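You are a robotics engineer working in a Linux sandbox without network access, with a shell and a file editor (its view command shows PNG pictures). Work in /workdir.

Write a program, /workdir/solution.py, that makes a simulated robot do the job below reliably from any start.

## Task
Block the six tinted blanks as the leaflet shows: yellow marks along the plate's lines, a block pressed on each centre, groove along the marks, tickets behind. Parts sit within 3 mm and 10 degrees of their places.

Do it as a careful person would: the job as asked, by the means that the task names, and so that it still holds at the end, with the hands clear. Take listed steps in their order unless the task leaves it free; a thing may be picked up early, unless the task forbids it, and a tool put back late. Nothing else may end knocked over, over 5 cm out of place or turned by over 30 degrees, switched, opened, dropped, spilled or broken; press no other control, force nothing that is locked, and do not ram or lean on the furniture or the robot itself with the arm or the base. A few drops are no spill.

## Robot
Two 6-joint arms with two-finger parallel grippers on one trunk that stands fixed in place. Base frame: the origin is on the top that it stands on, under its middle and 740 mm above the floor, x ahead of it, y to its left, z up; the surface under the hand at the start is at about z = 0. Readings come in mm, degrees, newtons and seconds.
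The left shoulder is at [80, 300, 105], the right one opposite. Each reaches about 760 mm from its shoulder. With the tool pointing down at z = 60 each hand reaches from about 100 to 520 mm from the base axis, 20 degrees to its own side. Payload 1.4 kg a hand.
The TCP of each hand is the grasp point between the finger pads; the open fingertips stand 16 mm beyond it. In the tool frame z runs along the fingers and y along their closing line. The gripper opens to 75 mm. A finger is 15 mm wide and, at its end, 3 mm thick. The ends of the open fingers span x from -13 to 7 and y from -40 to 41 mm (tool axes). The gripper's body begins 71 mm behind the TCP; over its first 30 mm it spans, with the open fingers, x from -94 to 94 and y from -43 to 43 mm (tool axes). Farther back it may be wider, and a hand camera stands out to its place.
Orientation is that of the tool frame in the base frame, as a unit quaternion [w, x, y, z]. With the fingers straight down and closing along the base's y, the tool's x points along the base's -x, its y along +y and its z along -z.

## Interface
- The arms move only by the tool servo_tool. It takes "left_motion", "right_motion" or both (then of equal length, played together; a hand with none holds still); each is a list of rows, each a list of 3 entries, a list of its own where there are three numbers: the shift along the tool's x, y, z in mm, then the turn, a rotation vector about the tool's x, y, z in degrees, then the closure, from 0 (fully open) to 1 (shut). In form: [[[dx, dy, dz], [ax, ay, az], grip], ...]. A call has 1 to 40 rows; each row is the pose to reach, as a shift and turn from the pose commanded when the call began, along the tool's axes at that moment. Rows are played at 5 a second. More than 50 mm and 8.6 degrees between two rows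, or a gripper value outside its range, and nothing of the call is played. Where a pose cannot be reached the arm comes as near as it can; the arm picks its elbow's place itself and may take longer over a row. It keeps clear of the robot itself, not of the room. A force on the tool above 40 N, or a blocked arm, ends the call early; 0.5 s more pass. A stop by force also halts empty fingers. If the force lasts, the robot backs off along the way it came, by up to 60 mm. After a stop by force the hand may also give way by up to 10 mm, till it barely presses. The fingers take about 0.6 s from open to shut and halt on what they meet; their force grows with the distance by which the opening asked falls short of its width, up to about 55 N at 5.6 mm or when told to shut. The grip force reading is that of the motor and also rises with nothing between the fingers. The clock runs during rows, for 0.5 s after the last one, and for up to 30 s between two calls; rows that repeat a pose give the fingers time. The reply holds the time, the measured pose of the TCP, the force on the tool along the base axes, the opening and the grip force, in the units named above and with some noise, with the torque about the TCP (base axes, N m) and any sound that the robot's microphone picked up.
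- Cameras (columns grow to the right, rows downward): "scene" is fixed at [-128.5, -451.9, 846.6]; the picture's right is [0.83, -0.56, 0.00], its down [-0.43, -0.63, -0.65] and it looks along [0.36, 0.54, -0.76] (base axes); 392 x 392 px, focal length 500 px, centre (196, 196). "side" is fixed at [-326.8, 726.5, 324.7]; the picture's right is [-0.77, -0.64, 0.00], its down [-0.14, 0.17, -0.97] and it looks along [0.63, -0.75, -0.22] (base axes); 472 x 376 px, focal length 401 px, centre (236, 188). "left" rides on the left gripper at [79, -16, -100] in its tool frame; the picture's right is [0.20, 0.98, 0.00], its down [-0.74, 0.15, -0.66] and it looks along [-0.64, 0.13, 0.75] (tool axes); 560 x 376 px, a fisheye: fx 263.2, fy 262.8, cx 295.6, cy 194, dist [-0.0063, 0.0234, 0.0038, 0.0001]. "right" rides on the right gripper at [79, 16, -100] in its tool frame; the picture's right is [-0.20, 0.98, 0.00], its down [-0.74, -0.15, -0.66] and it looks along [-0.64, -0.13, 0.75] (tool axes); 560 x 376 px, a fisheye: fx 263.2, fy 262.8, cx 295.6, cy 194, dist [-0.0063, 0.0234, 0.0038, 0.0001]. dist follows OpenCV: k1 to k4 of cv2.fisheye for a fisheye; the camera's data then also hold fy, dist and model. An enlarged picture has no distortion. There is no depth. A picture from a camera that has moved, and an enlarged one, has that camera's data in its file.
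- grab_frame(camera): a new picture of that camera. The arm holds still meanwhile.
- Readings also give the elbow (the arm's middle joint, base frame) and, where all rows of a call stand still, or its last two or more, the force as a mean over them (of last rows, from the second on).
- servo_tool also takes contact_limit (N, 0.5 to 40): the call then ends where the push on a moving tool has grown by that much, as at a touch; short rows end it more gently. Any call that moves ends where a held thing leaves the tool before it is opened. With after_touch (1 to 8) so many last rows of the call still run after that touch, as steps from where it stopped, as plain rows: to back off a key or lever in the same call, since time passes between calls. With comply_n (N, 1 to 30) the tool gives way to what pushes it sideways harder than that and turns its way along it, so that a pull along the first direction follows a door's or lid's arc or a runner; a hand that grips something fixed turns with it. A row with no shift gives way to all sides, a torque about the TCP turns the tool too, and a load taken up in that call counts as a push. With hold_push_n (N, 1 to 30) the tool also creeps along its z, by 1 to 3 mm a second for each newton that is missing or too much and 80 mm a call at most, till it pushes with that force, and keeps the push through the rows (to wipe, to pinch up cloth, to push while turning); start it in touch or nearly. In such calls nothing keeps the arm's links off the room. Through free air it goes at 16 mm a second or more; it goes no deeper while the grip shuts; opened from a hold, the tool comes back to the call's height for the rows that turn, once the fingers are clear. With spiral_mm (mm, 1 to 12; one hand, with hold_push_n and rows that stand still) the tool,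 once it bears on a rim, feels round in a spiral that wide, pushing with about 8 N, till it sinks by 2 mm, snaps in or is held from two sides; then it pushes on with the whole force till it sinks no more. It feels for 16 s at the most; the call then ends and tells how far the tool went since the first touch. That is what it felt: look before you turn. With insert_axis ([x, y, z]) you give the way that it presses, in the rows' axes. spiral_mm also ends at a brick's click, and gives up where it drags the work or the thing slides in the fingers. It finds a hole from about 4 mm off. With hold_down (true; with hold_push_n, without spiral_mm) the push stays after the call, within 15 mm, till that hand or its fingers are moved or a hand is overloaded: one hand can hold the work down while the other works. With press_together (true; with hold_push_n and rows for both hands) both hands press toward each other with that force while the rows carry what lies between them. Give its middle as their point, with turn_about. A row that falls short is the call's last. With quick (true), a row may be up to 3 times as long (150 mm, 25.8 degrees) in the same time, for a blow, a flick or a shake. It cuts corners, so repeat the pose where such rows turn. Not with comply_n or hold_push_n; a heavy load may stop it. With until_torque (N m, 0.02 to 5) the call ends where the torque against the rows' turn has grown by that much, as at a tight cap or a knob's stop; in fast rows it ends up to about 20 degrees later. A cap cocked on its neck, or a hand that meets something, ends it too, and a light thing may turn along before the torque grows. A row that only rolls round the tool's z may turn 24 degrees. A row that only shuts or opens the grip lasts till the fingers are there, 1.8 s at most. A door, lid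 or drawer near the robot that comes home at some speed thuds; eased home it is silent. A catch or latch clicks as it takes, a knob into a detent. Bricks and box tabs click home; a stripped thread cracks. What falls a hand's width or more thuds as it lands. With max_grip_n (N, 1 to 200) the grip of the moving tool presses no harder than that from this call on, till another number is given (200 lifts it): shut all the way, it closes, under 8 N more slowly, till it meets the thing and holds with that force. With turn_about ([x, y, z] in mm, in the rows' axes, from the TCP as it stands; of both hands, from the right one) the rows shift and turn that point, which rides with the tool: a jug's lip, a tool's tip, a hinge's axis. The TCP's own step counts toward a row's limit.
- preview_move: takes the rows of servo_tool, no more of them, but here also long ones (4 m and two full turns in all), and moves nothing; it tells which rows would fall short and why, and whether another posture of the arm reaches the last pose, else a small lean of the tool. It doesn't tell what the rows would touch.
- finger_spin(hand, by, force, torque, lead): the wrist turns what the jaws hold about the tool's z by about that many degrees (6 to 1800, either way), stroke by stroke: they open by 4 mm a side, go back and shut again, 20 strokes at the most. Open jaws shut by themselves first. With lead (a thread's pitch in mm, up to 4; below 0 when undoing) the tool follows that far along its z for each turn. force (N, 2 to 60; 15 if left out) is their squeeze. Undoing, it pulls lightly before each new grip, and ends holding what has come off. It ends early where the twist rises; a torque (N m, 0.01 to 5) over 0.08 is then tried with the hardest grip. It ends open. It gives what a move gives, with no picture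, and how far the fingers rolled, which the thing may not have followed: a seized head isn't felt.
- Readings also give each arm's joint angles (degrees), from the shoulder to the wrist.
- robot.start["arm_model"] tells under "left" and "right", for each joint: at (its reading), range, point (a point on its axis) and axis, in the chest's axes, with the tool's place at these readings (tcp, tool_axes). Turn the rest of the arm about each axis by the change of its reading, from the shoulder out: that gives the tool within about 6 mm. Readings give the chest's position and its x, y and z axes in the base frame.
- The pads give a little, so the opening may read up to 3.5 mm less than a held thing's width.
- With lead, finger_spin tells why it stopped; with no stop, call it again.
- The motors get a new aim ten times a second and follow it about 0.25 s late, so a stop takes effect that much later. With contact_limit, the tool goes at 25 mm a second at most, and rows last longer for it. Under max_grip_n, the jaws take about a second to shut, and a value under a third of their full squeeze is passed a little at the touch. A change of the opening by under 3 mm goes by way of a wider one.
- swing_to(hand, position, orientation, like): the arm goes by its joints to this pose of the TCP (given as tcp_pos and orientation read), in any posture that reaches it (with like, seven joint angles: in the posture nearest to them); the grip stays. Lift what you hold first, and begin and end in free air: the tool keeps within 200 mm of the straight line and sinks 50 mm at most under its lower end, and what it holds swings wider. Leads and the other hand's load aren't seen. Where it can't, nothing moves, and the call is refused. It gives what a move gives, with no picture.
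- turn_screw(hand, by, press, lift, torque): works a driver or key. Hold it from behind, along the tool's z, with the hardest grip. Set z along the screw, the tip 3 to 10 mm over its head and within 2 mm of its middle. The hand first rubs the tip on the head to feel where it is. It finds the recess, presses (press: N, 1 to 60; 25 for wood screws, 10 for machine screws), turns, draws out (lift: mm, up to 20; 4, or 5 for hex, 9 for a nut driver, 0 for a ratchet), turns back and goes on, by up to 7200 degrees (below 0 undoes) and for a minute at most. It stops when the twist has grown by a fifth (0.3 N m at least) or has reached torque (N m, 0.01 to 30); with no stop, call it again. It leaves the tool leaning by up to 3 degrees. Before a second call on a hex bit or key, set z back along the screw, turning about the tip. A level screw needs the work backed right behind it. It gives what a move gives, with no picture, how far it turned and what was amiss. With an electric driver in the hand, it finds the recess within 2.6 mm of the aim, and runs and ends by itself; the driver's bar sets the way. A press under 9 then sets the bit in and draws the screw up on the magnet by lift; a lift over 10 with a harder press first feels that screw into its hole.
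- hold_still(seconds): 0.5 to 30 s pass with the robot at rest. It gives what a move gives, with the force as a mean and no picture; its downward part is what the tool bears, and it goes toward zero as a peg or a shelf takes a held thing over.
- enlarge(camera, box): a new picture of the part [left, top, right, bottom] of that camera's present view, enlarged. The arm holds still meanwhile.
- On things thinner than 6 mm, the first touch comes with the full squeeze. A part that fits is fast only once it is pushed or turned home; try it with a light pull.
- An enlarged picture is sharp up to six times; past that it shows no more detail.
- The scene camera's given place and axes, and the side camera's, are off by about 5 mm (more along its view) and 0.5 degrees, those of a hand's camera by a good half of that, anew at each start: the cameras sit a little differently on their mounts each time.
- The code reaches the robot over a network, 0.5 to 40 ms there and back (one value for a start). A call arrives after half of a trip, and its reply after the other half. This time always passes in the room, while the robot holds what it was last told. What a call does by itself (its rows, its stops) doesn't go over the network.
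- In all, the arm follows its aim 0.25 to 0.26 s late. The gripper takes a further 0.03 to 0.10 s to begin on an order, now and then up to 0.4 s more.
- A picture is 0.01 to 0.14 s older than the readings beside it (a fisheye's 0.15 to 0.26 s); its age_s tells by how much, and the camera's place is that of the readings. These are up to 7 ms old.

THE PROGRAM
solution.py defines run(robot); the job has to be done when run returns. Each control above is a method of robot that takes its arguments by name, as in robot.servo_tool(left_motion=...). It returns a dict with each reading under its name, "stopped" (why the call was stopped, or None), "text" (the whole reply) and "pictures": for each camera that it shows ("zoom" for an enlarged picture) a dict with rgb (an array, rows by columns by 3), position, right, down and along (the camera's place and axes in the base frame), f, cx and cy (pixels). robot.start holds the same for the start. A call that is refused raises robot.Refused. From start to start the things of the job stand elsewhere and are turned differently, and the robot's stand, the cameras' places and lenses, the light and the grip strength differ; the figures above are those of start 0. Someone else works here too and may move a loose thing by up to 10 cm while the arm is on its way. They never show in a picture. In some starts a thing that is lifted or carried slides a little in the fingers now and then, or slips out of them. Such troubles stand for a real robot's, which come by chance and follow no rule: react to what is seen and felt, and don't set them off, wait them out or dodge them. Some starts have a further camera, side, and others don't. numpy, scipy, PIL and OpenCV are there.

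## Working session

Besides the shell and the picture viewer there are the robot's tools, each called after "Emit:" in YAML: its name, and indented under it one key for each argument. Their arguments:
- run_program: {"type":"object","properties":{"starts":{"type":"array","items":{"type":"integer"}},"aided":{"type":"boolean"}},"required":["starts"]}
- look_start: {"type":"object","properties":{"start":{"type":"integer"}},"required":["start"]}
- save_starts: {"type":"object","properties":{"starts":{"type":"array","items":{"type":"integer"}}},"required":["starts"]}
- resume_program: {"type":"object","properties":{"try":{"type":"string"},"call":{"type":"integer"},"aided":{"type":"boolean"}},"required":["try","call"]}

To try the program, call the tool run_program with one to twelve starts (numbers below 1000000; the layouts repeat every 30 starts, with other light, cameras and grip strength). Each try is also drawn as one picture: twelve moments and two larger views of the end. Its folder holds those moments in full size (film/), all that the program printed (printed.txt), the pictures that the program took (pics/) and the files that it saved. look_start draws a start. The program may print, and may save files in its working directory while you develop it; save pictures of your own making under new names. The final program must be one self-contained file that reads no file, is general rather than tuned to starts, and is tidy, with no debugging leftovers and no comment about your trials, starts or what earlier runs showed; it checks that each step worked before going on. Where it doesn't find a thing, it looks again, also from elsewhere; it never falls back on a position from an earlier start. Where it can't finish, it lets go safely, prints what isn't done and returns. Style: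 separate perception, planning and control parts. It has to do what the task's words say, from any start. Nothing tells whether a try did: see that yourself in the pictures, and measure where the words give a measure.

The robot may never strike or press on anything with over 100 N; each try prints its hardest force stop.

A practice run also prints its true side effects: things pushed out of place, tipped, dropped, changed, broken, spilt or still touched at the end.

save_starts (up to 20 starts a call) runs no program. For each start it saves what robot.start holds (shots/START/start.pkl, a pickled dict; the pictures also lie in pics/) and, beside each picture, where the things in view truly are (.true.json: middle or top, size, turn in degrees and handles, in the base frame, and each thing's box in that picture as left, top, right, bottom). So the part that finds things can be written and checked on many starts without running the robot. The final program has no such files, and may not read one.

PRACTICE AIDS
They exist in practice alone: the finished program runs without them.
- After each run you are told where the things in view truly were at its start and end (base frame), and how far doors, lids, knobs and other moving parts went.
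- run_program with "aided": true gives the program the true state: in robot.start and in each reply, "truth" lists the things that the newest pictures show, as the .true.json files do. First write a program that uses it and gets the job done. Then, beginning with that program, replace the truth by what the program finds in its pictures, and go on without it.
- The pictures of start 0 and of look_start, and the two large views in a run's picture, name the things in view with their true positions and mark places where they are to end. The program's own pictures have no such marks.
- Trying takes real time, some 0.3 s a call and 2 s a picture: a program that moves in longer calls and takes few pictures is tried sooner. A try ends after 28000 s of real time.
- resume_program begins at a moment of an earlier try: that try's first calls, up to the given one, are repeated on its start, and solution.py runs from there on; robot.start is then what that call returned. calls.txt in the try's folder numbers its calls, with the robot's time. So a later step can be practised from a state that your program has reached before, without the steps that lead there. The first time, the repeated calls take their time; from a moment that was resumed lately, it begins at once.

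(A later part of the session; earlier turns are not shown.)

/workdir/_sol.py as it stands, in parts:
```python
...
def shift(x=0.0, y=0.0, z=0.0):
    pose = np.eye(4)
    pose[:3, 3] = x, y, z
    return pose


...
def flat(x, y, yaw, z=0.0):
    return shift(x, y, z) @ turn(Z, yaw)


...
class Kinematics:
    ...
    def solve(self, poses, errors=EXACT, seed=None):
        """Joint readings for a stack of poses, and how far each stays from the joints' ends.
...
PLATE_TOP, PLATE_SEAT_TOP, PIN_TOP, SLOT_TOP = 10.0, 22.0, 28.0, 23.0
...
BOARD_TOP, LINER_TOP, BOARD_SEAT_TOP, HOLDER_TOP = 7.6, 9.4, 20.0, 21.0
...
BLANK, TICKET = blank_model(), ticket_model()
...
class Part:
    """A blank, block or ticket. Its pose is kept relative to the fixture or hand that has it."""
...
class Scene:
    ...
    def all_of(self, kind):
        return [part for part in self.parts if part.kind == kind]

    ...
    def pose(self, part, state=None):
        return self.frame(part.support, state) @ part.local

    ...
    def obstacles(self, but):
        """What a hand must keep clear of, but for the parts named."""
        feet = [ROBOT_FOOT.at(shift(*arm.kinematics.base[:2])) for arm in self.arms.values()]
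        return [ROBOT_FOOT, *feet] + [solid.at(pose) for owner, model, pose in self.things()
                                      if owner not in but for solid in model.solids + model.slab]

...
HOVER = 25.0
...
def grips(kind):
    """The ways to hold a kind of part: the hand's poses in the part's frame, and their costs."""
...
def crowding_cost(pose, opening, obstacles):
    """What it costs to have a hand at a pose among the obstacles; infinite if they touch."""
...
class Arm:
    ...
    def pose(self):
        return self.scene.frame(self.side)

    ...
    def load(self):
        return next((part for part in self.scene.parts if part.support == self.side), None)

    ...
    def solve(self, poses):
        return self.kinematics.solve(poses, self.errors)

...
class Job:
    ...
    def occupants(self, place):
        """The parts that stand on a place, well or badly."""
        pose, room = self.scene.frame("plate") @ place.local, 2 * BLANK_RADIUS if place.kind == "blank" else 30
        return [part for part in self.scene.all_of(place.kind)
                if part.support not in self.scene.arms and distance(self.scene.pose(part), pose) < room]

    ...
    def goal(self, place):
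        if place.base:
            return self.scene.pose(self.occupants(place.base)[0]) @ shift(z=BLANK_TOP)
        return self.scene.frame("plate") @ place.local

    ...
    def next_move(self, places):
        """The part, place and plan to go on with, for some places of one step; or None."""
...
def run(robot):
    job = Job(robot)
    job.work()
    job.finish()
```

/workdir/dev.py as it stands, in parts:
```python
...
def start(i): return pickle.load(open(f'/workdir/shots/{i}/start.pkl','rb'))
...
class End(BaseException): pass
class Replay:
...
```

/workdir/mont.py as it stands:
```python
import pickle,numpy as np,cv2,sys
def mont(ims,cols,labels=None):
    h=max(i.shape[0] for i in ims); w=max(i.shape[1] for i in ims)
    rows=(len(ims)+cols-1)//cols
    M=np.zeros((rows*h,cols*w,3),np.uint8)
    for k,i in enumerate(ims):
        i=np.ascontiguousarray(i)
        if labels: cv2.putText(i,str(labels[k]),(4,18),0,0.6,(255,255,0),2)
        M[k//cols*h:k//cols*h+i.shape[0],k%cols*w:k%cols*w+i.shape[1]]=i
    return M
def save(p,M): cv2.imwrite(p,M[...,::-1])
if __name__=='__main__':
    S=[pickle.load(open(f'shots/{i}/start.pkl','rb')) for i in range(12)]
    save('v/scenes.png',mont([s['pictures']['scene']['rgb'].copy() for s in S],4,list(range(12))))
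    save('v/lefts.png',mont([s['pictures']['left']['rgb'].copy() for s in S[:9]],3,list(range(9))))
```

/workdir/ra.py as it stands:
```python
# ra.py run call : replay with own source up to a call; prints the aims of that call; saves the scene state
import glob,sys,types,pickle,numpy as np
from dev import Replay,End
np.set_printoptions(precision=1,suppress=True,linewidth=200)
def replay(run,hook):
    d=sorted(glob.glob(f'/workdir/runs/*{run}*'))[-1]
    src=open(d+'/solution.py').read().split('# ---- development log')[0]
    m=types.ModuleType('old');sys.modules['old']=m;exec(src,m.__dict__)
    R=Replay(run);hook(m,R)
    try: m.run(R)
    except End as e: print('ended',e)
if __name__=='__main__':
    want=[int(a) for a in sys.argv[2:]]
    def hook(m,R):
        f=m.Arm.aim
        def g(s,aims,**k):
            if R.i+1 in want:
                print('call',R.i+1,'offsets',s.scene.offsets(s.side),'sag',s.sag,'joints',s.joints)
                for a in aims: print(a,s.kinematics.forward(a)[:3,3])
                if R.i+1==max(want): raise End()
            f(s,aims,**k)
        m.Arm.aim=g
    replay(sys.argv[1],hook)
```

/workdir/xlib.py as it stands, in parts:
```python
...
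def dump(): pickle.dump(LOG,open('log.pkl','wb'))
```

```bash
cd /workdir && cat smoke.py; head -14 runs/025_start98/log.txt; cat reach.py | head -60; cat build.sh; cat dev.py | head -60
```

```text
# replays a recorded run against the current source + log, until the calls diverge
import sys,types,traceback
from dev import Replay,End,source
m=types.ModuleType('cur');sys.modules['cur']=m;exec(compile(source()+open('devlog.py').read(),'solution.py','exec'),m.__dict__)
R=Replay(sys.argv[1])
try: m.run(R)
except End as e: print('diverged',e)
except Exception: print(traceback.format_exc()[-900:])
open('v/log.txt','w').write('\n'.join(m._LOG)+'\n')
print('\n'.join(m._LOG[-int(sys.argv[2]) if len(sys.argv)>2 else -8:]))
cal left True [1.9 0.0 -3.8 -0.1 -0.0 -0.1] 0.93
anchor #5 plate True al 0.85 [347 118 0] [351.5 92.4 0.7]
anchor #7 left board True al 0.79 [336 289 3] [340.4 286.9 2.7]
  id #9 blank [258 283 20] grey -0.06 0.99
  id #10 blank [343 286 20] brown 0.33 1.00
  id #11 blank [390 356 8] NO 0.09
  id #12 blank [421 290 20] green -0.41 1.00
  id #13 block [236 358 9] red 0.00 1.00
  id #14 block [281 361 9] red 0.00 0.99
  id #15 block [325 362 9] red 0.00 0.99
  id #16 ticket [369 353 8] green -0.50 1.00
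  id #17 ticket [439 356 8] grey -0.05 0.98
  id #18 ticket [474 358 8] brown 0.29 0.99
cal right True [2.4 -2.5 2.0 -0.0 -0.0 -0.0] 1.00
import pickle,json,numpy as np
from kin import *
pl=pickle.load(open('plates.pkl','rb'));pl[15]=(365,75,0)
B={'L':np.array([60,300]),'R':np.array([60,-300])}
lay=[]
for i in range(30):
    T=json.load(open(f'shots/{i}/pics/000_scene.true.json'))['things'];p=np.array(pl[i][:2])
    g=lambda n,side:np.array(sorted([t['centre'][:2] for t in T if t['name']==n and (t['centre'][1]>p[1])==(side>0)]))
    r=lambda h,P:' '.join('%3d'%v for v in np.linalg.norm(np.array(P)-B[h],axis=1))
    back=[p+[40,y] for y in (80,0,-80)];front=[p+[-40,y] for y in (80,0,-80)];slots=[p+[100,y] for y in (80,0,-80)]
    print('%2d'%i,'L: lbl',r('L',g('tinted blank',1)),'red',r('L',g('edging block',1))[:3],'tick',r('L',g('job ticket',1))[-3:],'fr',r('L',front),'bk',r('L',back),'slot',r('L',slots),'rbl',r('L',g('tinted blank',-1)),'blue',r('L',g('edging block',-1)),'| R: rbl',r('R',g('tinted blank',-1)),'bk',r('R',back))
S=pickle.load(open('shots/0/start.pkl','rb'));k=Kin(S,'left')
for lean in (0,10,20,30,40,50):
    o=[]
    for z in (30,60,100):
        r=400;q=None
        while True:
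            q,e=k.ik(np.array([60+r,300,z]),Rot.from_euler('y',-lean,degrees=True).as_matrix()@DOWN,q)
            if e>.5 or q[2]<15: break
            r+=5
        o.append(r-5)
    print(lean,o)
#!/bin/bash
cd /workdir; cat src/*.py $1 devlog.py devwrap.py > solution.py; python3 -c "import ast;ast.parse(open('solution.py').read())"; python3 lint.py
import glob,pickle,json,types,sys
def source(): return ''.join(open(f).read() for f in sorted(glob.glob('/workdir/src/*.py')))
open('/workdir/_sol.py','w').write(source())
import importlib; sys.dont_write_bytecode=True
from _sol import *
from mont import mont,save
np.set_printoptions(precision=2,suppress=True,linewidth=200)
def start(i): return pickle.load(open(f'/workdir/shots/{i}/start.pkl','rb'))
def truth(i): return json.load(open(f'/workdir/shots/{i}/pics/000_scene.true.json'))['things']
def draw(pic,edges,found=None,s=1,im=None):
    if im is None: im=cv2.resize((255*np.clip(pic.rgb/255,0,1)**.8).astype(np.uint8),None,fx=s,fy=s,interpolation=cv2.INTER_CUBIC)
    for k,p in enumerate(pic.project(edges.point)):
        if np.isfinite(p).all() and abs(p).max()<3000: cv2.circle(im,tuple(int(round(v)) for v in ((p+.5)*s-.5)*16),15,(0,255,255) if found is None or found[k] else (255,0,255),-1,cv2.LINE_AA,4)
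    return im
def readpose(r,h):
    q=r[h+'_orientation'];T=shift(*r[h+'_tcp_pos']);T[:3,:3]=Rotation.from_quat([*q[1:],q[0]]).as_matrix();return T
def rec(run):
    d=sorted(glob.glob(f'/workdir/runs/*{run}*') if isinstance(run,str) else glob.glob(f'/workdir/runs/*_start{run}'))[-1]
    S,C=pickle.load(open(d+'/rec.pkl','rb'))
    files=iter(sorted((f for f in glob.glob(d+'/pics/*.png') if '/000_' not in f),key=lambda f:int(f.split('/')[-1].split('_')[0])))
    for r in [S]+[c[2] for c in C]:
        if isinstance(r,dict):
            for k,p in (r.get('pictures') or {}).items():
                p['rgb']=cv2.imdecode(p['rgb'],1) if p['rgb'] is not None else cv2.imread(f'{d}/pics/000_{k}.png' if r is S else next(files))[...,::-1].copy()
    return S,C
class End(BaseException): pass
class Replay:
    class Refused(Exception): pass
    def __init__(s,run): s.start,s.C=rec(run);s.i=0
    def __getattr__(s,name):
        def g(**kw):
            if s.i>=len(s.C) or s.C[s.i][0]!=name: raise End(s.i,name)
            s.i+=1;r=s.C[s.i-1][2]
            if isinstance(r,tuple): raise s.Refused(r[1])
            return r
        return g
```

```bash
cd /workdir && cat > pl1.py <<'E'
from dev import *
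import sys
S=start(8)
class R: start=S
j=Job(R)
sc=j.scene
sc.fixtures=['plate','left board']
sc.state[:6]=[353,85,0.7,342,287,2.7]
t=Part('ticket','brown',TICKET,'left board',flat(136.5,65,-90,BOARD_TOP));sc.parts.append(t)
for y in (80,-80): sc.parts.append(Part('ticket','x',TICKET,'plate',flat(100,y,-90,PLATE_TOP)))
place=j.steps[3][1]
src=sc.pose(t);goal=j.goal(place);print(src,goal)
poses,costs=grips('ticket')
arm=j.left
print(arm.kinematics.limits, arm.kinematics.base)
a,ra=arm.solve(src@poses);b,rb=arm.solve(goal@poses)
ra2=arm.solve(shift(z=HOVER)@src@poses)[1]
ob=sc.obstacles(but=(t,))
for k,p in enumerate(poses):
    if ra[k]>-30 and rb[k]>-30 and abs(p[0,3])<15: print(k,p[:3,3],round(costs[k],1),a[k].round(),round(ra[k],1),round(ra2[k],1),b[k].round(),round(rb[k],1),crowding_cost(src@p,14,ob),crowding_cost(goal@p,14,ob))
E
python3 pl1.py
```

```text
[[  0.05   1.     0.   475.29]
 [ -1.     0.05   0.   358.36]
 [  0.     0.     1.     7.6 ]
 [  0.     0.     0.     1.  ]] [[  0.01   1.     0.   452.99]
 [ -1.     0.01   0.    86.22]
 [  0.     0.     1.    10.  ]
 [  0.     0.     0.     1.  ]]
[[-148.  173.]
 [ -88.  118.]
 [   8.  175.]
 [ -88.   88.]
 [   2.  178.]
 [-118.  118.]] [ 60.  299.9  64.1]
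0 [ 1.04  0.   48.75] 4.6 [  4.  36.  77.  69. 105. -83.] 17.3 13.9 [ 37.  73.   8. 109. 102. -51.] -2.5 0.0 0.0
1 [ 0.33  0.   48.63] 2.0 [  2.  35.  77.  69. 100. -85.] 17.3 13.7 [ 36.  59.  33.  93.  98. -53.] -5.4 0.0 0.0
2 [-0.36  0.   48.37] 0.5 [ -0.  34.  77.  69.  95. -87.] 17.2 13.4 [ 35.  53.  43.  86.  94. -55.] 1.7 0.0 0.0
3 [-1.  0. 48.] 0.0 [ -2.  34.  76.  70.  90. -89.] 17.1 12.8 [ 33.  49.  51.  81.  90. -56.] 7.4 0.0 0.0
4 [-1.66  0.   48.55] 0.1 [ -4.  34.  76.  71.  85. -92.] 16.9 11.7 [ 32.  45.  57.  76.  86. -58.] 12.2 0.0 0.0
5 [-2.42  0.   48.97] 0.5 [ -6.  34.  75.  72.  80. -94.] 16.0 10.5 [ 30.  41.  62.  71.  81. -59.] 13.5 0.0 0.0
6 [-3.25  0.   49.27] 1.1 [ -9.  35.  73.  73.  75. -96.] 14.6 9.0 [ 28.  38.  67.  67.  77. -60.] 14.8 0.0 0.0
7 [-4.13  0.   49.43] 2.0 [-11.  36.  72.  75.  70. -98.] 12.8 7.2 [ 26.  36.  72.  63.  72. -62.] 15.9 0.0 0.0
8 [-5.05  0.   49.46] 3.2 [ -13.   37.   71.   77.   65. -101.] 10.7 5.1 [ 24.  33.  76.  60.  68. -63.] 16.9 0.0 0.0
9 [-5.98  0.   49.36] 4.6 [ -15.   38.   69.   80.   61. -104.] 8.3 2.7 [ 23.  32.  80.  56.  63. -64.] 17.9 0.0 0.0
10 [-6.91  0.   49.12] 6.2 [ -17.   40.   67.   83.   56. -107.] 5.4 -0.2 [ 21.  30.  83.  53.  58. -65.] 18.8 0.0 0.0
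11 [-8.96  0.   48.75] 5.6 [  2.  35.  78.  68. 105. -85.] 17.5 14.5 [ 36.  63.  28.  98. 102. -52.] -10.3 0.0 0.0
12 [-9.67  0.   48.63] 3.0 [  1.  34.  78.  69. 100. -87.] 17.4 14.1 [ 35.  56.  40.  90.  98. -54.] -2.3 0.0 0.0
13 [-10.36   0.    48.37] 1.5 [ -1.  34.  77.  69.  95. -89.] 17.3 13.5 [ 34.  51.  48.  84.  94. -56.] 3.7 0.0 0.0
14 [-11.   0.  48.] 1.0 [ -4.  34.  76.  70.  90. -91.] 17.1 12.8 [ 32.  47.  54.  79.  90. -57.] 8.9 0.0 0.0
15 [-11.66   0.    48.55] 1.1 [ -6.  34.  75.  71.  85. -93.] 16.8 11.5 [ 30.  43.  60.  75.  86. -59.] 12.9 0.0 0.0
16 [-12.42   0.    48.97] 1.5 [ -8.  34.  74.  72.  80. -95.] 15.6 10.1 [ 29.  40.  64.  71.  81. -60.] 14.1 0.0 0.0
17 [-13.25   0.    49.27] 2.1 [-10.  35.  73.  74.  75. -97.] 14.0 8.4 [ 27.  37.  69.  67.  77. -62.] 15.2 0.0 0.0
18 [-14.13   0.    49.43] 3.0 [ -12.   36.   71.   76.   70. -100.] 12.0 6.4 [ 25.  35.  73.  63.  72. -63.] 16.3 0.0 0.0
23 [10.33  0.   48.63] 3.0 [  3.  35.  77.  69. 100. -84.] 17.2 13.3 [ 37.  65.  23.  99.  98. -52.] -10.6 0.0 0.0
24 [ 9.64  0.   48.37] 1.5 [  1.  34.  77.  69.  95. -86.] 17.1 13.1 [ 36.  56.  38.  89.  94. -54.] -0.8 0.0 0.0
25 [ 9.  0. 48.] 1.0 [ -1.  34.  76.  70.  90. -88.] 17.1 12.7 [ 34.  51.  47.  82.  90. -55.] 5.7 0.0 0.0
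26 [ 8.34  0.   48.55] 1.1 [ -3.  34.  76.  71.  85. -90.] 16.9 11.9 [ 33.  47.  54.  77.  86. -57.] 11.0 0.0 0.0
27 [ 7.58  0.   48.97] 1.5 [ -5.  34.  75.  72.  80. -92.] 16.4 10.9 [ 31.  43.  60.  72.  81. -58.] 12.9 0.0 0.0
28 [ 6.75  0.   49.27] 2.1 [ -7.  34.  74.  73.  75. -95.] 15.1 9.6 [ 29.  40.  65.  68.  77. -59.] 14.2 0.0 0.0
29 [ 5.87  0.   49.43] 3.0 [ -9.  35.  73.  74.  70. -97.] 13.6 8.0 [ 27.  37.  70.  64.  72. -60.] 15.5 0.0 0.0
30 [ 4.95  0.   49.46] 4.2 [ -11.   36.   72.   76.   65. -100.] 11.7 6.1 [ 26.  34.  74.  60.  68. -61.] 16.6 0.0 0.0
31 [ 4.02  0.   49.36] 5.6 [ -14.   38.   70.   78.   61. -102.] 9.5 3.9 [ 24.  32.  78.  56.  63. -62.] 17.6 0.0 0.0
32 [ 3.09  0.   49.12] 7.2 [ -16.   40.   68.   81.   56. -106.] 6.9 1.3 [ 22.  31.  82.  52.  58. -63.] 18.6 0.0 1.418174984605146
52 [14.95  0.   49.46] 5.2 [-10.  36.  72.  75.  65. -98.] 12.7 7.1 [ 27.  35.  73.  60.  68. -60.] 16.2 0.0 0.0
53 [14.02  0.   49.36] 6.6 [ -12.   37.   71.   77.   60. -101.] 10.7 5.1 [ 25.  33.  77.  56.  63. -61.] 17.3 0.0 0.0
54 [13.09  0.   49.12] 8.2 [ -14.   39.   70.   80.   56. -104.] 8.3 2.7 [ 23.  31.  81.  52.  58. -62.] 18.3 0.0 3.3722270597604327
55 [-1.04  0.   48.75] 4.6 [-19.  40.  70.  75.  76.  73.] 13.5 8.1 [ 18.  32.  83.  60.  76. 109.] 8.7 0.0 0.0
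56 [-0.33  0.   48.63] 2.0 [-18.  39.  71.  73.  80.  75.] 14.9 9.4 [ 20.  33.  80.  64.  81. 111.] 7.2 0.0 0.0
57 [ 0.36 -0.   48.37] 0.5 [-16.  37.  72.  72.  85.  77.] 16.0 10.6 [ 22.  34.  76.  68.  85. 112.] 5.6 0.0 0.0
58 [ 1. -0. 48.] 0.0 [-14.  36.  73.  71.  90.  79.] 16.3 11.6 [ 24.  36.  72.  72.  90. 114.] 3.8 0.0 0.0
59 [ 1.66 -0.   48.55] 0.1 [-12.  35.  74.  70.  95.  81.] 16.5 12.1 [ 25.  39.  67.  76.  94. 116.] 1.9 0.0 0.0
60 [ 2.42 -0.   48.97] 0.5 [-10.  34.  75.  70. 100.  83.] 16.7 12.4 [ 27.  42.  62.  81.  99. 118.] -0.2 0.0 0.0
61 [ 3.25 -0.   49.27] 1.1 [ -7.  34.  75.  70. 105.  85.] 16.8 12.5 [ 29.  45.  56.  87. 103. 121.] -2.5 0.0 0.0
62 [ 4.13 -0.   49.43] 2.0 [ -5.  33.  76.  70. 110.  87.] 16.9 12.4 [ 31.  49.  48.  93. 107. 123.] -5.0 0.0 0.0
63 [ 5.05 -0.   49.46] 3.2 [ -3.  34.  76.  70. 115.  89.] 16.9 12.0 [ 32.  55.  39. 100. 111. 126.] -12.2 0.0 0.0
64 [ 5.98 -0.   49.36] 4.6 [ -1.  34.  76.  71. 120.  92.] 16.8 11.4 [ 34.  63.  24. 111. 114. 129.] -22.8 0.0 0.0
66 [-11.04   0.    48.75] 5.6 [-21.  41.  68.  75.  76.  71.] 12.5 7.1 [ 17.  31.  84.  60.  76. 108.] 10.1 0.0 0.3003125000000044
67 [-10.33   0.    48.63] 3.0 [-19.  39.  70.  74.  80.  74.] 14.2 8.7 [ 18.  32.  81.  64.  81. 109.] 8.5 0.0 0.0
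68 [-9.64 -0.   48.37] 1.5 [-17.  38.  71.  72.  85.  76.] 15.6 10.1 [ 20.  33.  77.  67.  85. 111.] 6.8 0.0 0.0
69 [-9. -0. 48.] 1.0 [-15.  36.  72.  71.  90.  78.] 16.1 11.2 [ 22.  35.  73.  71.  90. 113.] 5.0 0.0 0.0
70 [-8.34 -0.   48.55] 1.1 [-13.  35.  73.  71.  95.  80.] 16.4 12.0 [ 24.  38.  69.  76.  95. 115.] 3.1 0.0 0.0
71 [-7.58 -0.   48.97] 1.5 [-11.  34.  74.  70. 100.  82.] 16.6 12.5 [ 26.  40.  64.  80.  99. 117.] 0.9 0.0 0.0
72 [-6.75 -0.   49.27] 2.1 [ -9.  34.  75.  70. 105.  84.] 16.7 12.8 [ 28.  43.  58.  85. 103. 119.] -1.4 0.0 0.0
73 [-5.87 -0.   49.43] 3.0 [ -7.  33.  76.  70. 110.  86.] 16.9 12.9 [ 30.  47.  52.  91. 107. 122.] -3.9 0.0 0.0
74 [-4.95 -0.   49.46] 4.2 [ -5.  33.  76.  70. 115.  88.] 17.0 12.8 [ 31.  52.  44.  98. 111. 125.] -9.6 0.0 0.0
75 [-4.02 -0.   49.36] 5.6 [ -2.  34.  76.  70. 120.  90.] 17.0 12.3 [ 33.  58.  34. 106. 115. 128.] -17.8 0.0 0.0
76 [-3.09 -0.   49.12] 7.2 [ -0.  35.  76.  71. 125.  93.] 17.0 11.6 [ 34.  71.   9. 121. 118. 131.] -3.5 0.0 1.418174984605134
77 [ 8.96  0.   48.75] 5.6 [-18.  40.  71.  74.  76.  74.] 14.3 9.0 [ 19.  32.  82.  60.  76. 111.] 7.4 0.0 0.0
78 [ 9.67  0.   48.63] 3.0 [-16.  38.  72.  72.  80.  76.] 15.6 10.1 [ 21.  34.  79.  64.  81. 112.] 5.9 0.0 0.0
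79 [10.36 -0.   48.37] 1.5 [-14.  36.  73.  71.  85.  78.] 16.3 11.1 [ 23.  35.  74.  68.  85. 114.] 4.3 0.0 0.0
80 [11. -0. 48.] 1.0 [-12.  35.  74.  71.  90.  80.] 16.5 11.8 [ 25.  37.  70.  73.  90. 115.] 2.6 0.0 0.0
81 [11.66 -0.   48.55] 1.1 [-10.  34.  75.  70.  95.  82.] 16.6 12.2 [ 27.  40.  65.  77.  94. 117.] 0.7 0.0 0.0
82 [12.42 -0.   48.97] 1.5 [ -8.  34.  75.  70. 100.  84.] 16.7 12.3 [ 28.  43.  59.  83.  99. 119.] -1.4 0.0 0.0
83 [13.25 -0.   49.27] 2.1 [ -6.  34.  75.  70. 105.  86.] 16.8 12.2 [ 30.  47.  53.  88. 103. 122.] -3.6 0.0 0.0
84 [14.13 -0.   49.43] 3.0 [ -4.  34.  75.  71. 110.  89.] 16.8 11.9 [ 32.  52.  44.  95. 107. 124.] -7.1 0.0 0.0
96 [-14.95  -0.    49.46] 5.2 [ -6.  33.  76.  69. 115.  86.] 17.0 13.5 [ 30.  50.  48.  95. 111. 123.] -7.4 0.0 0.0
97 [-14.02  -0.    49.36] 6.6 [ -4.  34.  77.  69. 120.  89.] 17.1 13.3 [ 32.  55.  40. 102. 115. 126.] -14.5 0.0 0.0
98 [-13.09  -0.    49.12] 8.2 [ -2.  34.  77.  70. 125.  91.] 17.2 12.8 [ 33.  63.  27. 112. 118. 130.] -24.2 0.0 3.3722270597604234
```

```bash
cd /workdir && cat > pl2.py <<'E'
import sys,types,traceback,pickle
from dev import *
import _sol
R=Replay(sys.argv[1])
def rv(s,places):
    s.eyes.robot=None
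    for a in s.arms: a.robot=None
    pickle.dump(s,open('v/job.pkl','wb'));raise End()
Job.review=rv
try: run(R)
except End as e: print('stop',e,R.i)
E
time python3 pl2.py 025_start98
```

```text
stop  474
real	1m10.828s
user	1m37.891s
sys	0m1.035s
```

```bash
cd /workdir && cat b5.py; grep -n -A22 "PICK #31[0-9]" runs/025_start112/log.txt | cut -c1-200
```

```text
# b5.py run call... : replay with own source; draws the last trace of the measure() ending at those calls
from ra import *
from dev import draw,mont,save
import cv2
want=[int(a) for a in sys.argv[2:]];ims=[];L=[]
def hook(m,R):
    last={}
    p=m.Tracer.polish
    def P(s,st): last['fit']=p(s,st);last['t']=s;return last['fit']
    m.Tracer.polish=P
    f=m.Eyes.measure
    def g(s,v,part):
        r=f(s,v,part)
        if R.i in want:
            F=last['fit'];e=last['t'].place(F.state)
            ims.append(cv2.resize(draw(v.picture,e,F.found),(600,600),interpolation=cv2.INTER_AREA));L.append(f"{R.i} {[(int((e.channel==ch).sum()),round(float(F.found[e.channel==ch].mean()),2)) for ch in np.unique(e.channel)]}")
        if R.i>=max(want): raise End()
        return r
    m.Eyes.measure=g
replay(sys.argv[1],hook)
save('v/b1.png',mont(ims,2,L))
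```

```bash
cd /workdir && cat > pl3.py <<'E'
from dev import *
j=pickle.load(open('v/job.pkl','rb'));sc=j.scene
print(sc.state)
t=[p for p in sc.all_of('ticket') if p.colour=='brown'][0]
place=j.steps[3][1]
src=sc.pose(t);goal=j.goal(place)
print(j.occupants(place),j.next_move([place]))
poses,costs=grips('ticket');arm=j.left
a,ra=arm.solve(src@poses);b,rb=arm.solve(goal@poses)
ra2=arm.solve(shift(z=HOVER)@src@poses)[1];rb2=arm.solve(shift(z=HOVER)@goal@poses)[1]
ob=sc.obstacles(but=(t,))
for k,p in enumerate(poses):
    if ra[k]>-30 and rb[k]>-30 and abs(p[0,3])<8: print(k,p[:3,3],round(costs[k],1),a[k].round(),round(ra[k],1),round(ra2[k],1),b[k].round(),round(rb[k],1),round(rb2[k],1),crowding_cost(src@p,14,ob),crowding_cost(goal@p,14,ob))
E
python3 pl3.py; grep -n -A22 "blue block left" runs/025_start112/log.txt | cut -c1-200 | head -80
```

```text
[ 353.99   85.85   -0.33  342.65  285.69    3.13  349.59 -123.46    0.87   -0.48    0.02    1.27   -6.08   -2.18   -0.4   -21.26    2.96    1.99   -0.03   -0.63   -1.2    -0.17    1.18    1.46
   -0.96    2.97    8.65    1.67   -0.      0.06   -0.21]
[] None
0 [ 1.04  0.   48.75] 4.6 [  5.  42.  67.  78. 107. -82.] 9.6 4.2 [ 37.  74.   8. 112. 104. -53.] -27.0 -35.5 0.0 0.0
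2 [-0.36  0.   48.37] 0.5 [  1.  40.  67.  78.  97. -86.] 9.5 3.9 [ 34.  72.   8. 109.  96. -56.] -0.9 -107.7 0.0 0.0
3 [-1.  0. 48.] 0.0 [ -1.  40.  66.  79.  92. -88.] 9.1 3.5 [ 33.  58.  33.  94.  92. -58.] -5.9 -2.3 0.0 0.0
4 [-1.66  0.   48.55] 0.1 [ -3.  40.  66.  80.  87. -90.] 8.3 2.6 [ 31.  53.  42.  88.  88. -59.] 0.4 -7.7 0.0 0.0
5 [-2.42  0.   48.97] 0.5 [ -5.  40.  65.  81.  82. -92.] 7.2 1.4 [ 29.  49.  49.  82.  83. -61.] 5.6 -1.4 0.0 0.0
6 [-3.25  0.   49.27] 1.1 [ -7.  41.  64.  82.  77. -94.] 5.9 0.1 [ 28.  46.  55.  78.  79. -62.] 10.1 3.8 0.0 0.0
7 [-4.13  0.   49.43] 2.0 [ -9.  42.  62.  84.  72. -97.] 4.2 -1.6 [ 26.  43.  60.  74.  74. -63.] 13.0 8.3 0.0 0.0
8 [-5.05  0.   49.46] 3.2 [-11.  43.  61.  86.  68. -99.] 2.3 -3.6 [ 24.  40.  65.  70.  69. -64.] 14.2 12.4 0.0 0.0
9 [-5.98  0.   49.36] 4.6 [ -13.   44.   59.   88.   63. -102.] -0.0 -6.0 [ 22.  38.  69.  66.  64. -65.] 15.2 13.9 0.0 0.0
10 [-6.91  0.   49.12] 6.2 [ -15.   46.   57.   91.   58. -105.] -2.8 -8.8 [ 20.  37.  73.  63.  59. -66.] 16.2 15.0 0.0 0.0
27 [ 7.58  0.   48.97] 1.5 [ -4.  40.  65.  80.  82. -91.] 7.5 1.8 [ 30.  51.  46.  84.  83. -60.] 4.3 -3.1 0.0 0.0
28 [ 6.75  0.   49.27] 2.1 [ -6.  40.  64.  82.  77. -93.] 6.4 0.6 [ 29.  47.  53.  79.  79. -61.] 9.3 2.8 0.0 0.0
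29 [ 5.87  0.   49.43] 3.0 [ -8.  41.  63.  83.  72. -95.] 5.0 -0.8 [ 27.  44.  58.  74.  74. -62.] 12.5 7.7 0.0 0.0
30 [ 4.95  0.   49.46] 4.2 [-10.  42.  62.  85.  68. -98.] 3.3 -2.6 [ 25.  41.  63.  70.  69. -63.] 13.8 12.2 0.0 0.0
31 [ 4.02  0.   49.36] 5.6 [ -12.   44.   60.   87.   63. -100.] 1.2 -4.7 [ 23.  39.  68.  66.  64. -64.] 14.9 13.6 0.0 0.0
32 [ 3.09  0.   49.12] 7.2 [ -14.   45.   58.   89.   58. -103.] -1.3 -7.2 [ 22.  37.  72.  62.  60. -65.] 16.0 14.7 0.0 1.4181749846050982
55 [-1.04  0.   48.75] 4.6 [-18.  46.  60.  83.  78.  75.] 4.7 -1.0 [ 18.  38.  73.  70.  78. 108.] 9.9 9.9 0.0 0.0
56 [-0.33  0.   48.63] 2.0 [-16.  44.  61.  82.  83.  77.] 6.0 0.3 [ 20.  39.  69.  74.  83. 110.] 8.5 8.5 0.0 0.0
57 [ 0.36 -0.   48.37] 0.5 [-14.  43.  63.  81.  87.  79.] 7.1 1.4 [ 21.  41.  65.  77.  87. 111.] 6.9 4.9 0.0 0.0
58 [ 1. -0. 48.] 0.0 [-12.  42.  64.  80.  92.  81.] 8.0 2.3 [ 23.  43.  60.  82.  92. 113.] 5.2 0.5 0.0 0.0
59 [ 1.66 -0.   48.55] 0.1 [-10.  41.  64.  80.  97.  83.] 8.4 2.7 [ 25.  46.  55.  86.  97. 115.] 1.5 -4.8 0.0 0.0
60 [ 2.42 -0.   48.97] 0.5 [ -8.  40.  65.  79. 102.  85.] 8.7 2.9 [ 27.  49.  49.  92. 101. 117.] -3.9 -10.9 0.0 0.0
61 [ 3.25 -0.   49.27] 1.1 [ -6.  40.  65.  79. 107.  87.] 8.6 2.9 [ 28.  54.  41.  98. 105. 119.] -10.2 -19.0 0.0 0.0
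62 [ 4.13 -0.   49.43] 2.0 [ -4.  40.  65.  80. 112.  89.] 8.4 2.6 [ 30.  60.  29. 107. 109. 121.] -18.6 -18.8 0.0 0.0
63 [ 5.05 -0.   49.46] 3.2 [ -2.  40.  65.  80. 117.  91.] 7.8 2.1 [ 32.  79.   8. 128. 113. 124.] -5.2 -22.5 0.0 0.0
64 [ 5.98 -0.   49.36] 4.6 [ -0.  41.  65.  81. 122.  93.] 7.0 1.3 [ 33.  72.   8. 123. 117. 127.] -23.0 -32.3 0.0 0.0
71 [-7.58 -0.   48.97] 1.5 [-10.  40.  65.  79. 102.  83.] 8.7 3.0 [ 26.  48.  51.  90. 101. 116.] -2.5 -9.1 0.0 0.0
72 [-6.75 -0.   49.27] 2.1 [ -7.  40.  65.  79. 107.  85.] 8.9 3.2 [ 27.  52.  44.  96. 105. 118.] -8.2 -15.9 0.0 0.0
73 [-5.87 -0.   49.43] 3.0 [ -5.  40.  66.  79. 112.  87.] 8.9 3.2 [ 29.  57.  35. 103. 109. 120.] -15.3 -29.5 0.0 0.0
74 [-4.95 -0.   49.46] 4.2 [ -3.  40.  66.  79. 117.  90.] 8.6 2.9 [ 31.  67.  16. 116. 113. 123.] -27.6 -65.6 0.0 0.0
76 [-3.09 -0.   49.12] 7.2 [  1.  41.  66.  81. 127.  94.] 7.0 1.4 [ 34.  73.   8. 125. 121. 129.] -27.6 -36.5 0.0 1.4181749846051162
131:PICK #306 blue block left lean 5 cost 2.2 [183 -211 9] sag [-0.0 -0.0 -0.1 -0.1 -0.1 0.1] fr [0.2 0.8 0.5 0.7 0.4 0.3]
132-   #310 al 0.75 block 0.87 hand[5.0 -1.6 25.0 0.4 0.3 1.4]
133-   #314 al 0.80 block 0.70 hand[-1.3 -0.2 -0.1 -0.2 0.0 0.9]
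134-   #318 al 0.78 block 0.69 w13.5 held[-3.3 0.7 13.8]
135-   #321 al 0.89 block 1.00 miss[-1.0 -2.2 30.9 -0.2 0.1 -0.4] F[0 0 1]
136-    poise [16 25 88 65 84 45]
137-   #324 al 0.85 block 0.92 miss[-1.2 -2.4 12.3 -2.1 0.5 -0.3] F[4 -1 0]
138-  #326 push 24 [0.4 -0.3 19.6]
139-  #327 push 28 [-1.9 0.5 24.1]
140-   #333 al 0.87 block 0.68 d[-2.5 4.2 -0.2 -2.7 0.7 0.5] AT[-2.5 4.2 0.5]
141:PICK #333 blue block left lean 20 cost 3.0 [228 -204 9] sag [0.0 -0.0 -0.1 0.0 -0.0 0.1] fr [0.2 0.9 0.5 0.7 0.4 0.3]
142-   #337 al 0.66 block 0.93 hand[-5.4 2.2 20.7 0.5 1.1 -0.8]
143-   #341 al 0.68 block 0.96 hand[-3.9 -0.9 0.9 0.1 0.9 0.4]
144-    nudge 3x [-0.5 3.8 0.0] -> [0.3 0.3 0.1]
145-   #348 al 0.68 block 0.85 hand[-0.5 0.1 -0.6 -1.2 1.1 0.5]
146-   #352 al 0.75 block 0.83 w13.5 held[1.3 0.0 12.2]
147-   #355 al 0.84 block 0.80 miss[-2.7 -1.4 30.7 -0.8 0.2 0.2] F[-0 0 1]
148-    poise [31 19 94 54 68 -74]
149-   #358 al 0.80 block 0.82 miss[-1.2 -1.3 14.3 -1.7 1.4 -0.2] F[3 -2 2]
150-    nudge 7x [-0.6 0.5 0.1] -> [0.1 -0.0 0.1]
151-   #367 al 0.81 block 0.83 miss[-1.8 -2.5 14.3 -2.2 1.4 -0.0] F[-2 1 0]
152-  #369 push 24 [0.7 -0.8 21.2]
153-   #375 al 0.79 block 0.90 AT[0.6 -0.1 -1.6]
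154-PICK #377 blue block right lean 0 cost 2.4 [282 -197 9] sag [-0.1 -0.1 -0.0 -0.0 0.0 -0.1] fr [0.3 0.6 0.5 0.6 0.4 0.3]
155-   #381 al 0.79 block 0.93 hand[0.1 1.3 24.9 0.6 -0.4 -3.2]
156-   #384 al 0.80 block 0.97 hand[-0.3 0.5 0.4 -0.1 -0.0 0.0]
157-   #388 al 0.82 block 1.00 w13.5 held[0.2 -0.2 12.0]
158-   #391 al 0.81 block 0.98 miss[-4.6 -5.1 34.9 -0.6 0.0 -0.0] F[3 3 3]
159-    poise [47 37 68 72 87 -102]
160-   #394 al 0.80 block 1.00 miss[-0.7 -2.4 8.3 -0.5 -0.9 0.2] F[2 4 1]
161-    nudge 5x [-0.3 -1.9 0.1] -> [-0.4 -0.2 0.0]
162-   #401 al 0.82 block 1.00 miss[2.9 -0.5 12.6 -0.2 -2.2 0.3] F[-2 -2 -1]
163-    nudge 8x [0.1 1.3 0.1] -> [-0.1 -0.1 0.1]
```

```bash
cd /workdir && cat ra.py; time python3 b5.py 025_start112 314 318 321 324
```

```text
# ra.py run call : replay with own source up to a call; prints the aims of that call; saves the scene state
import glob,sys,types,pickle,numpy as np
from dev import Replay,End
np.set_printoptions(precision=1,suppress=True,linewidth=200)
def replay(run,hook):
    d=sorted(glob.glob(f'/workdir/runs/*{run}*'))[-1]
    src=open(d+'/solution.py').read().split('# ---- development log')[0]
    m=types.ModuleType('old');sys.modules['old']=m;exec(src,m.__dict__)
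    R=Replay(run);hook(m,R)
    try: m.run(R)
    except End as e: print('ended',e)
if __name__=='__main__':
    want=[int(a) for a in sys.argv[2:]]
    def hook(m,R):
        f=m.Arm.aim
        def g(s,aims,**k):
            if R.i+1 in want:
                print('call',R.i+1,'offsets',s.scene.offsets(s.side),'sag',s.sag,'joints',s.joints)
                for a in aims: print(a,s.kinematics.forward(a)[:3,3])
                if R.i+1==max(want): raise End()
            f(s,aims,**k)
        m.Arm.aim=g
    replay(sys.argv[1],hook)
ended 
real	1m2.518s
user	1m24.899s
sys	0m0.358s
```

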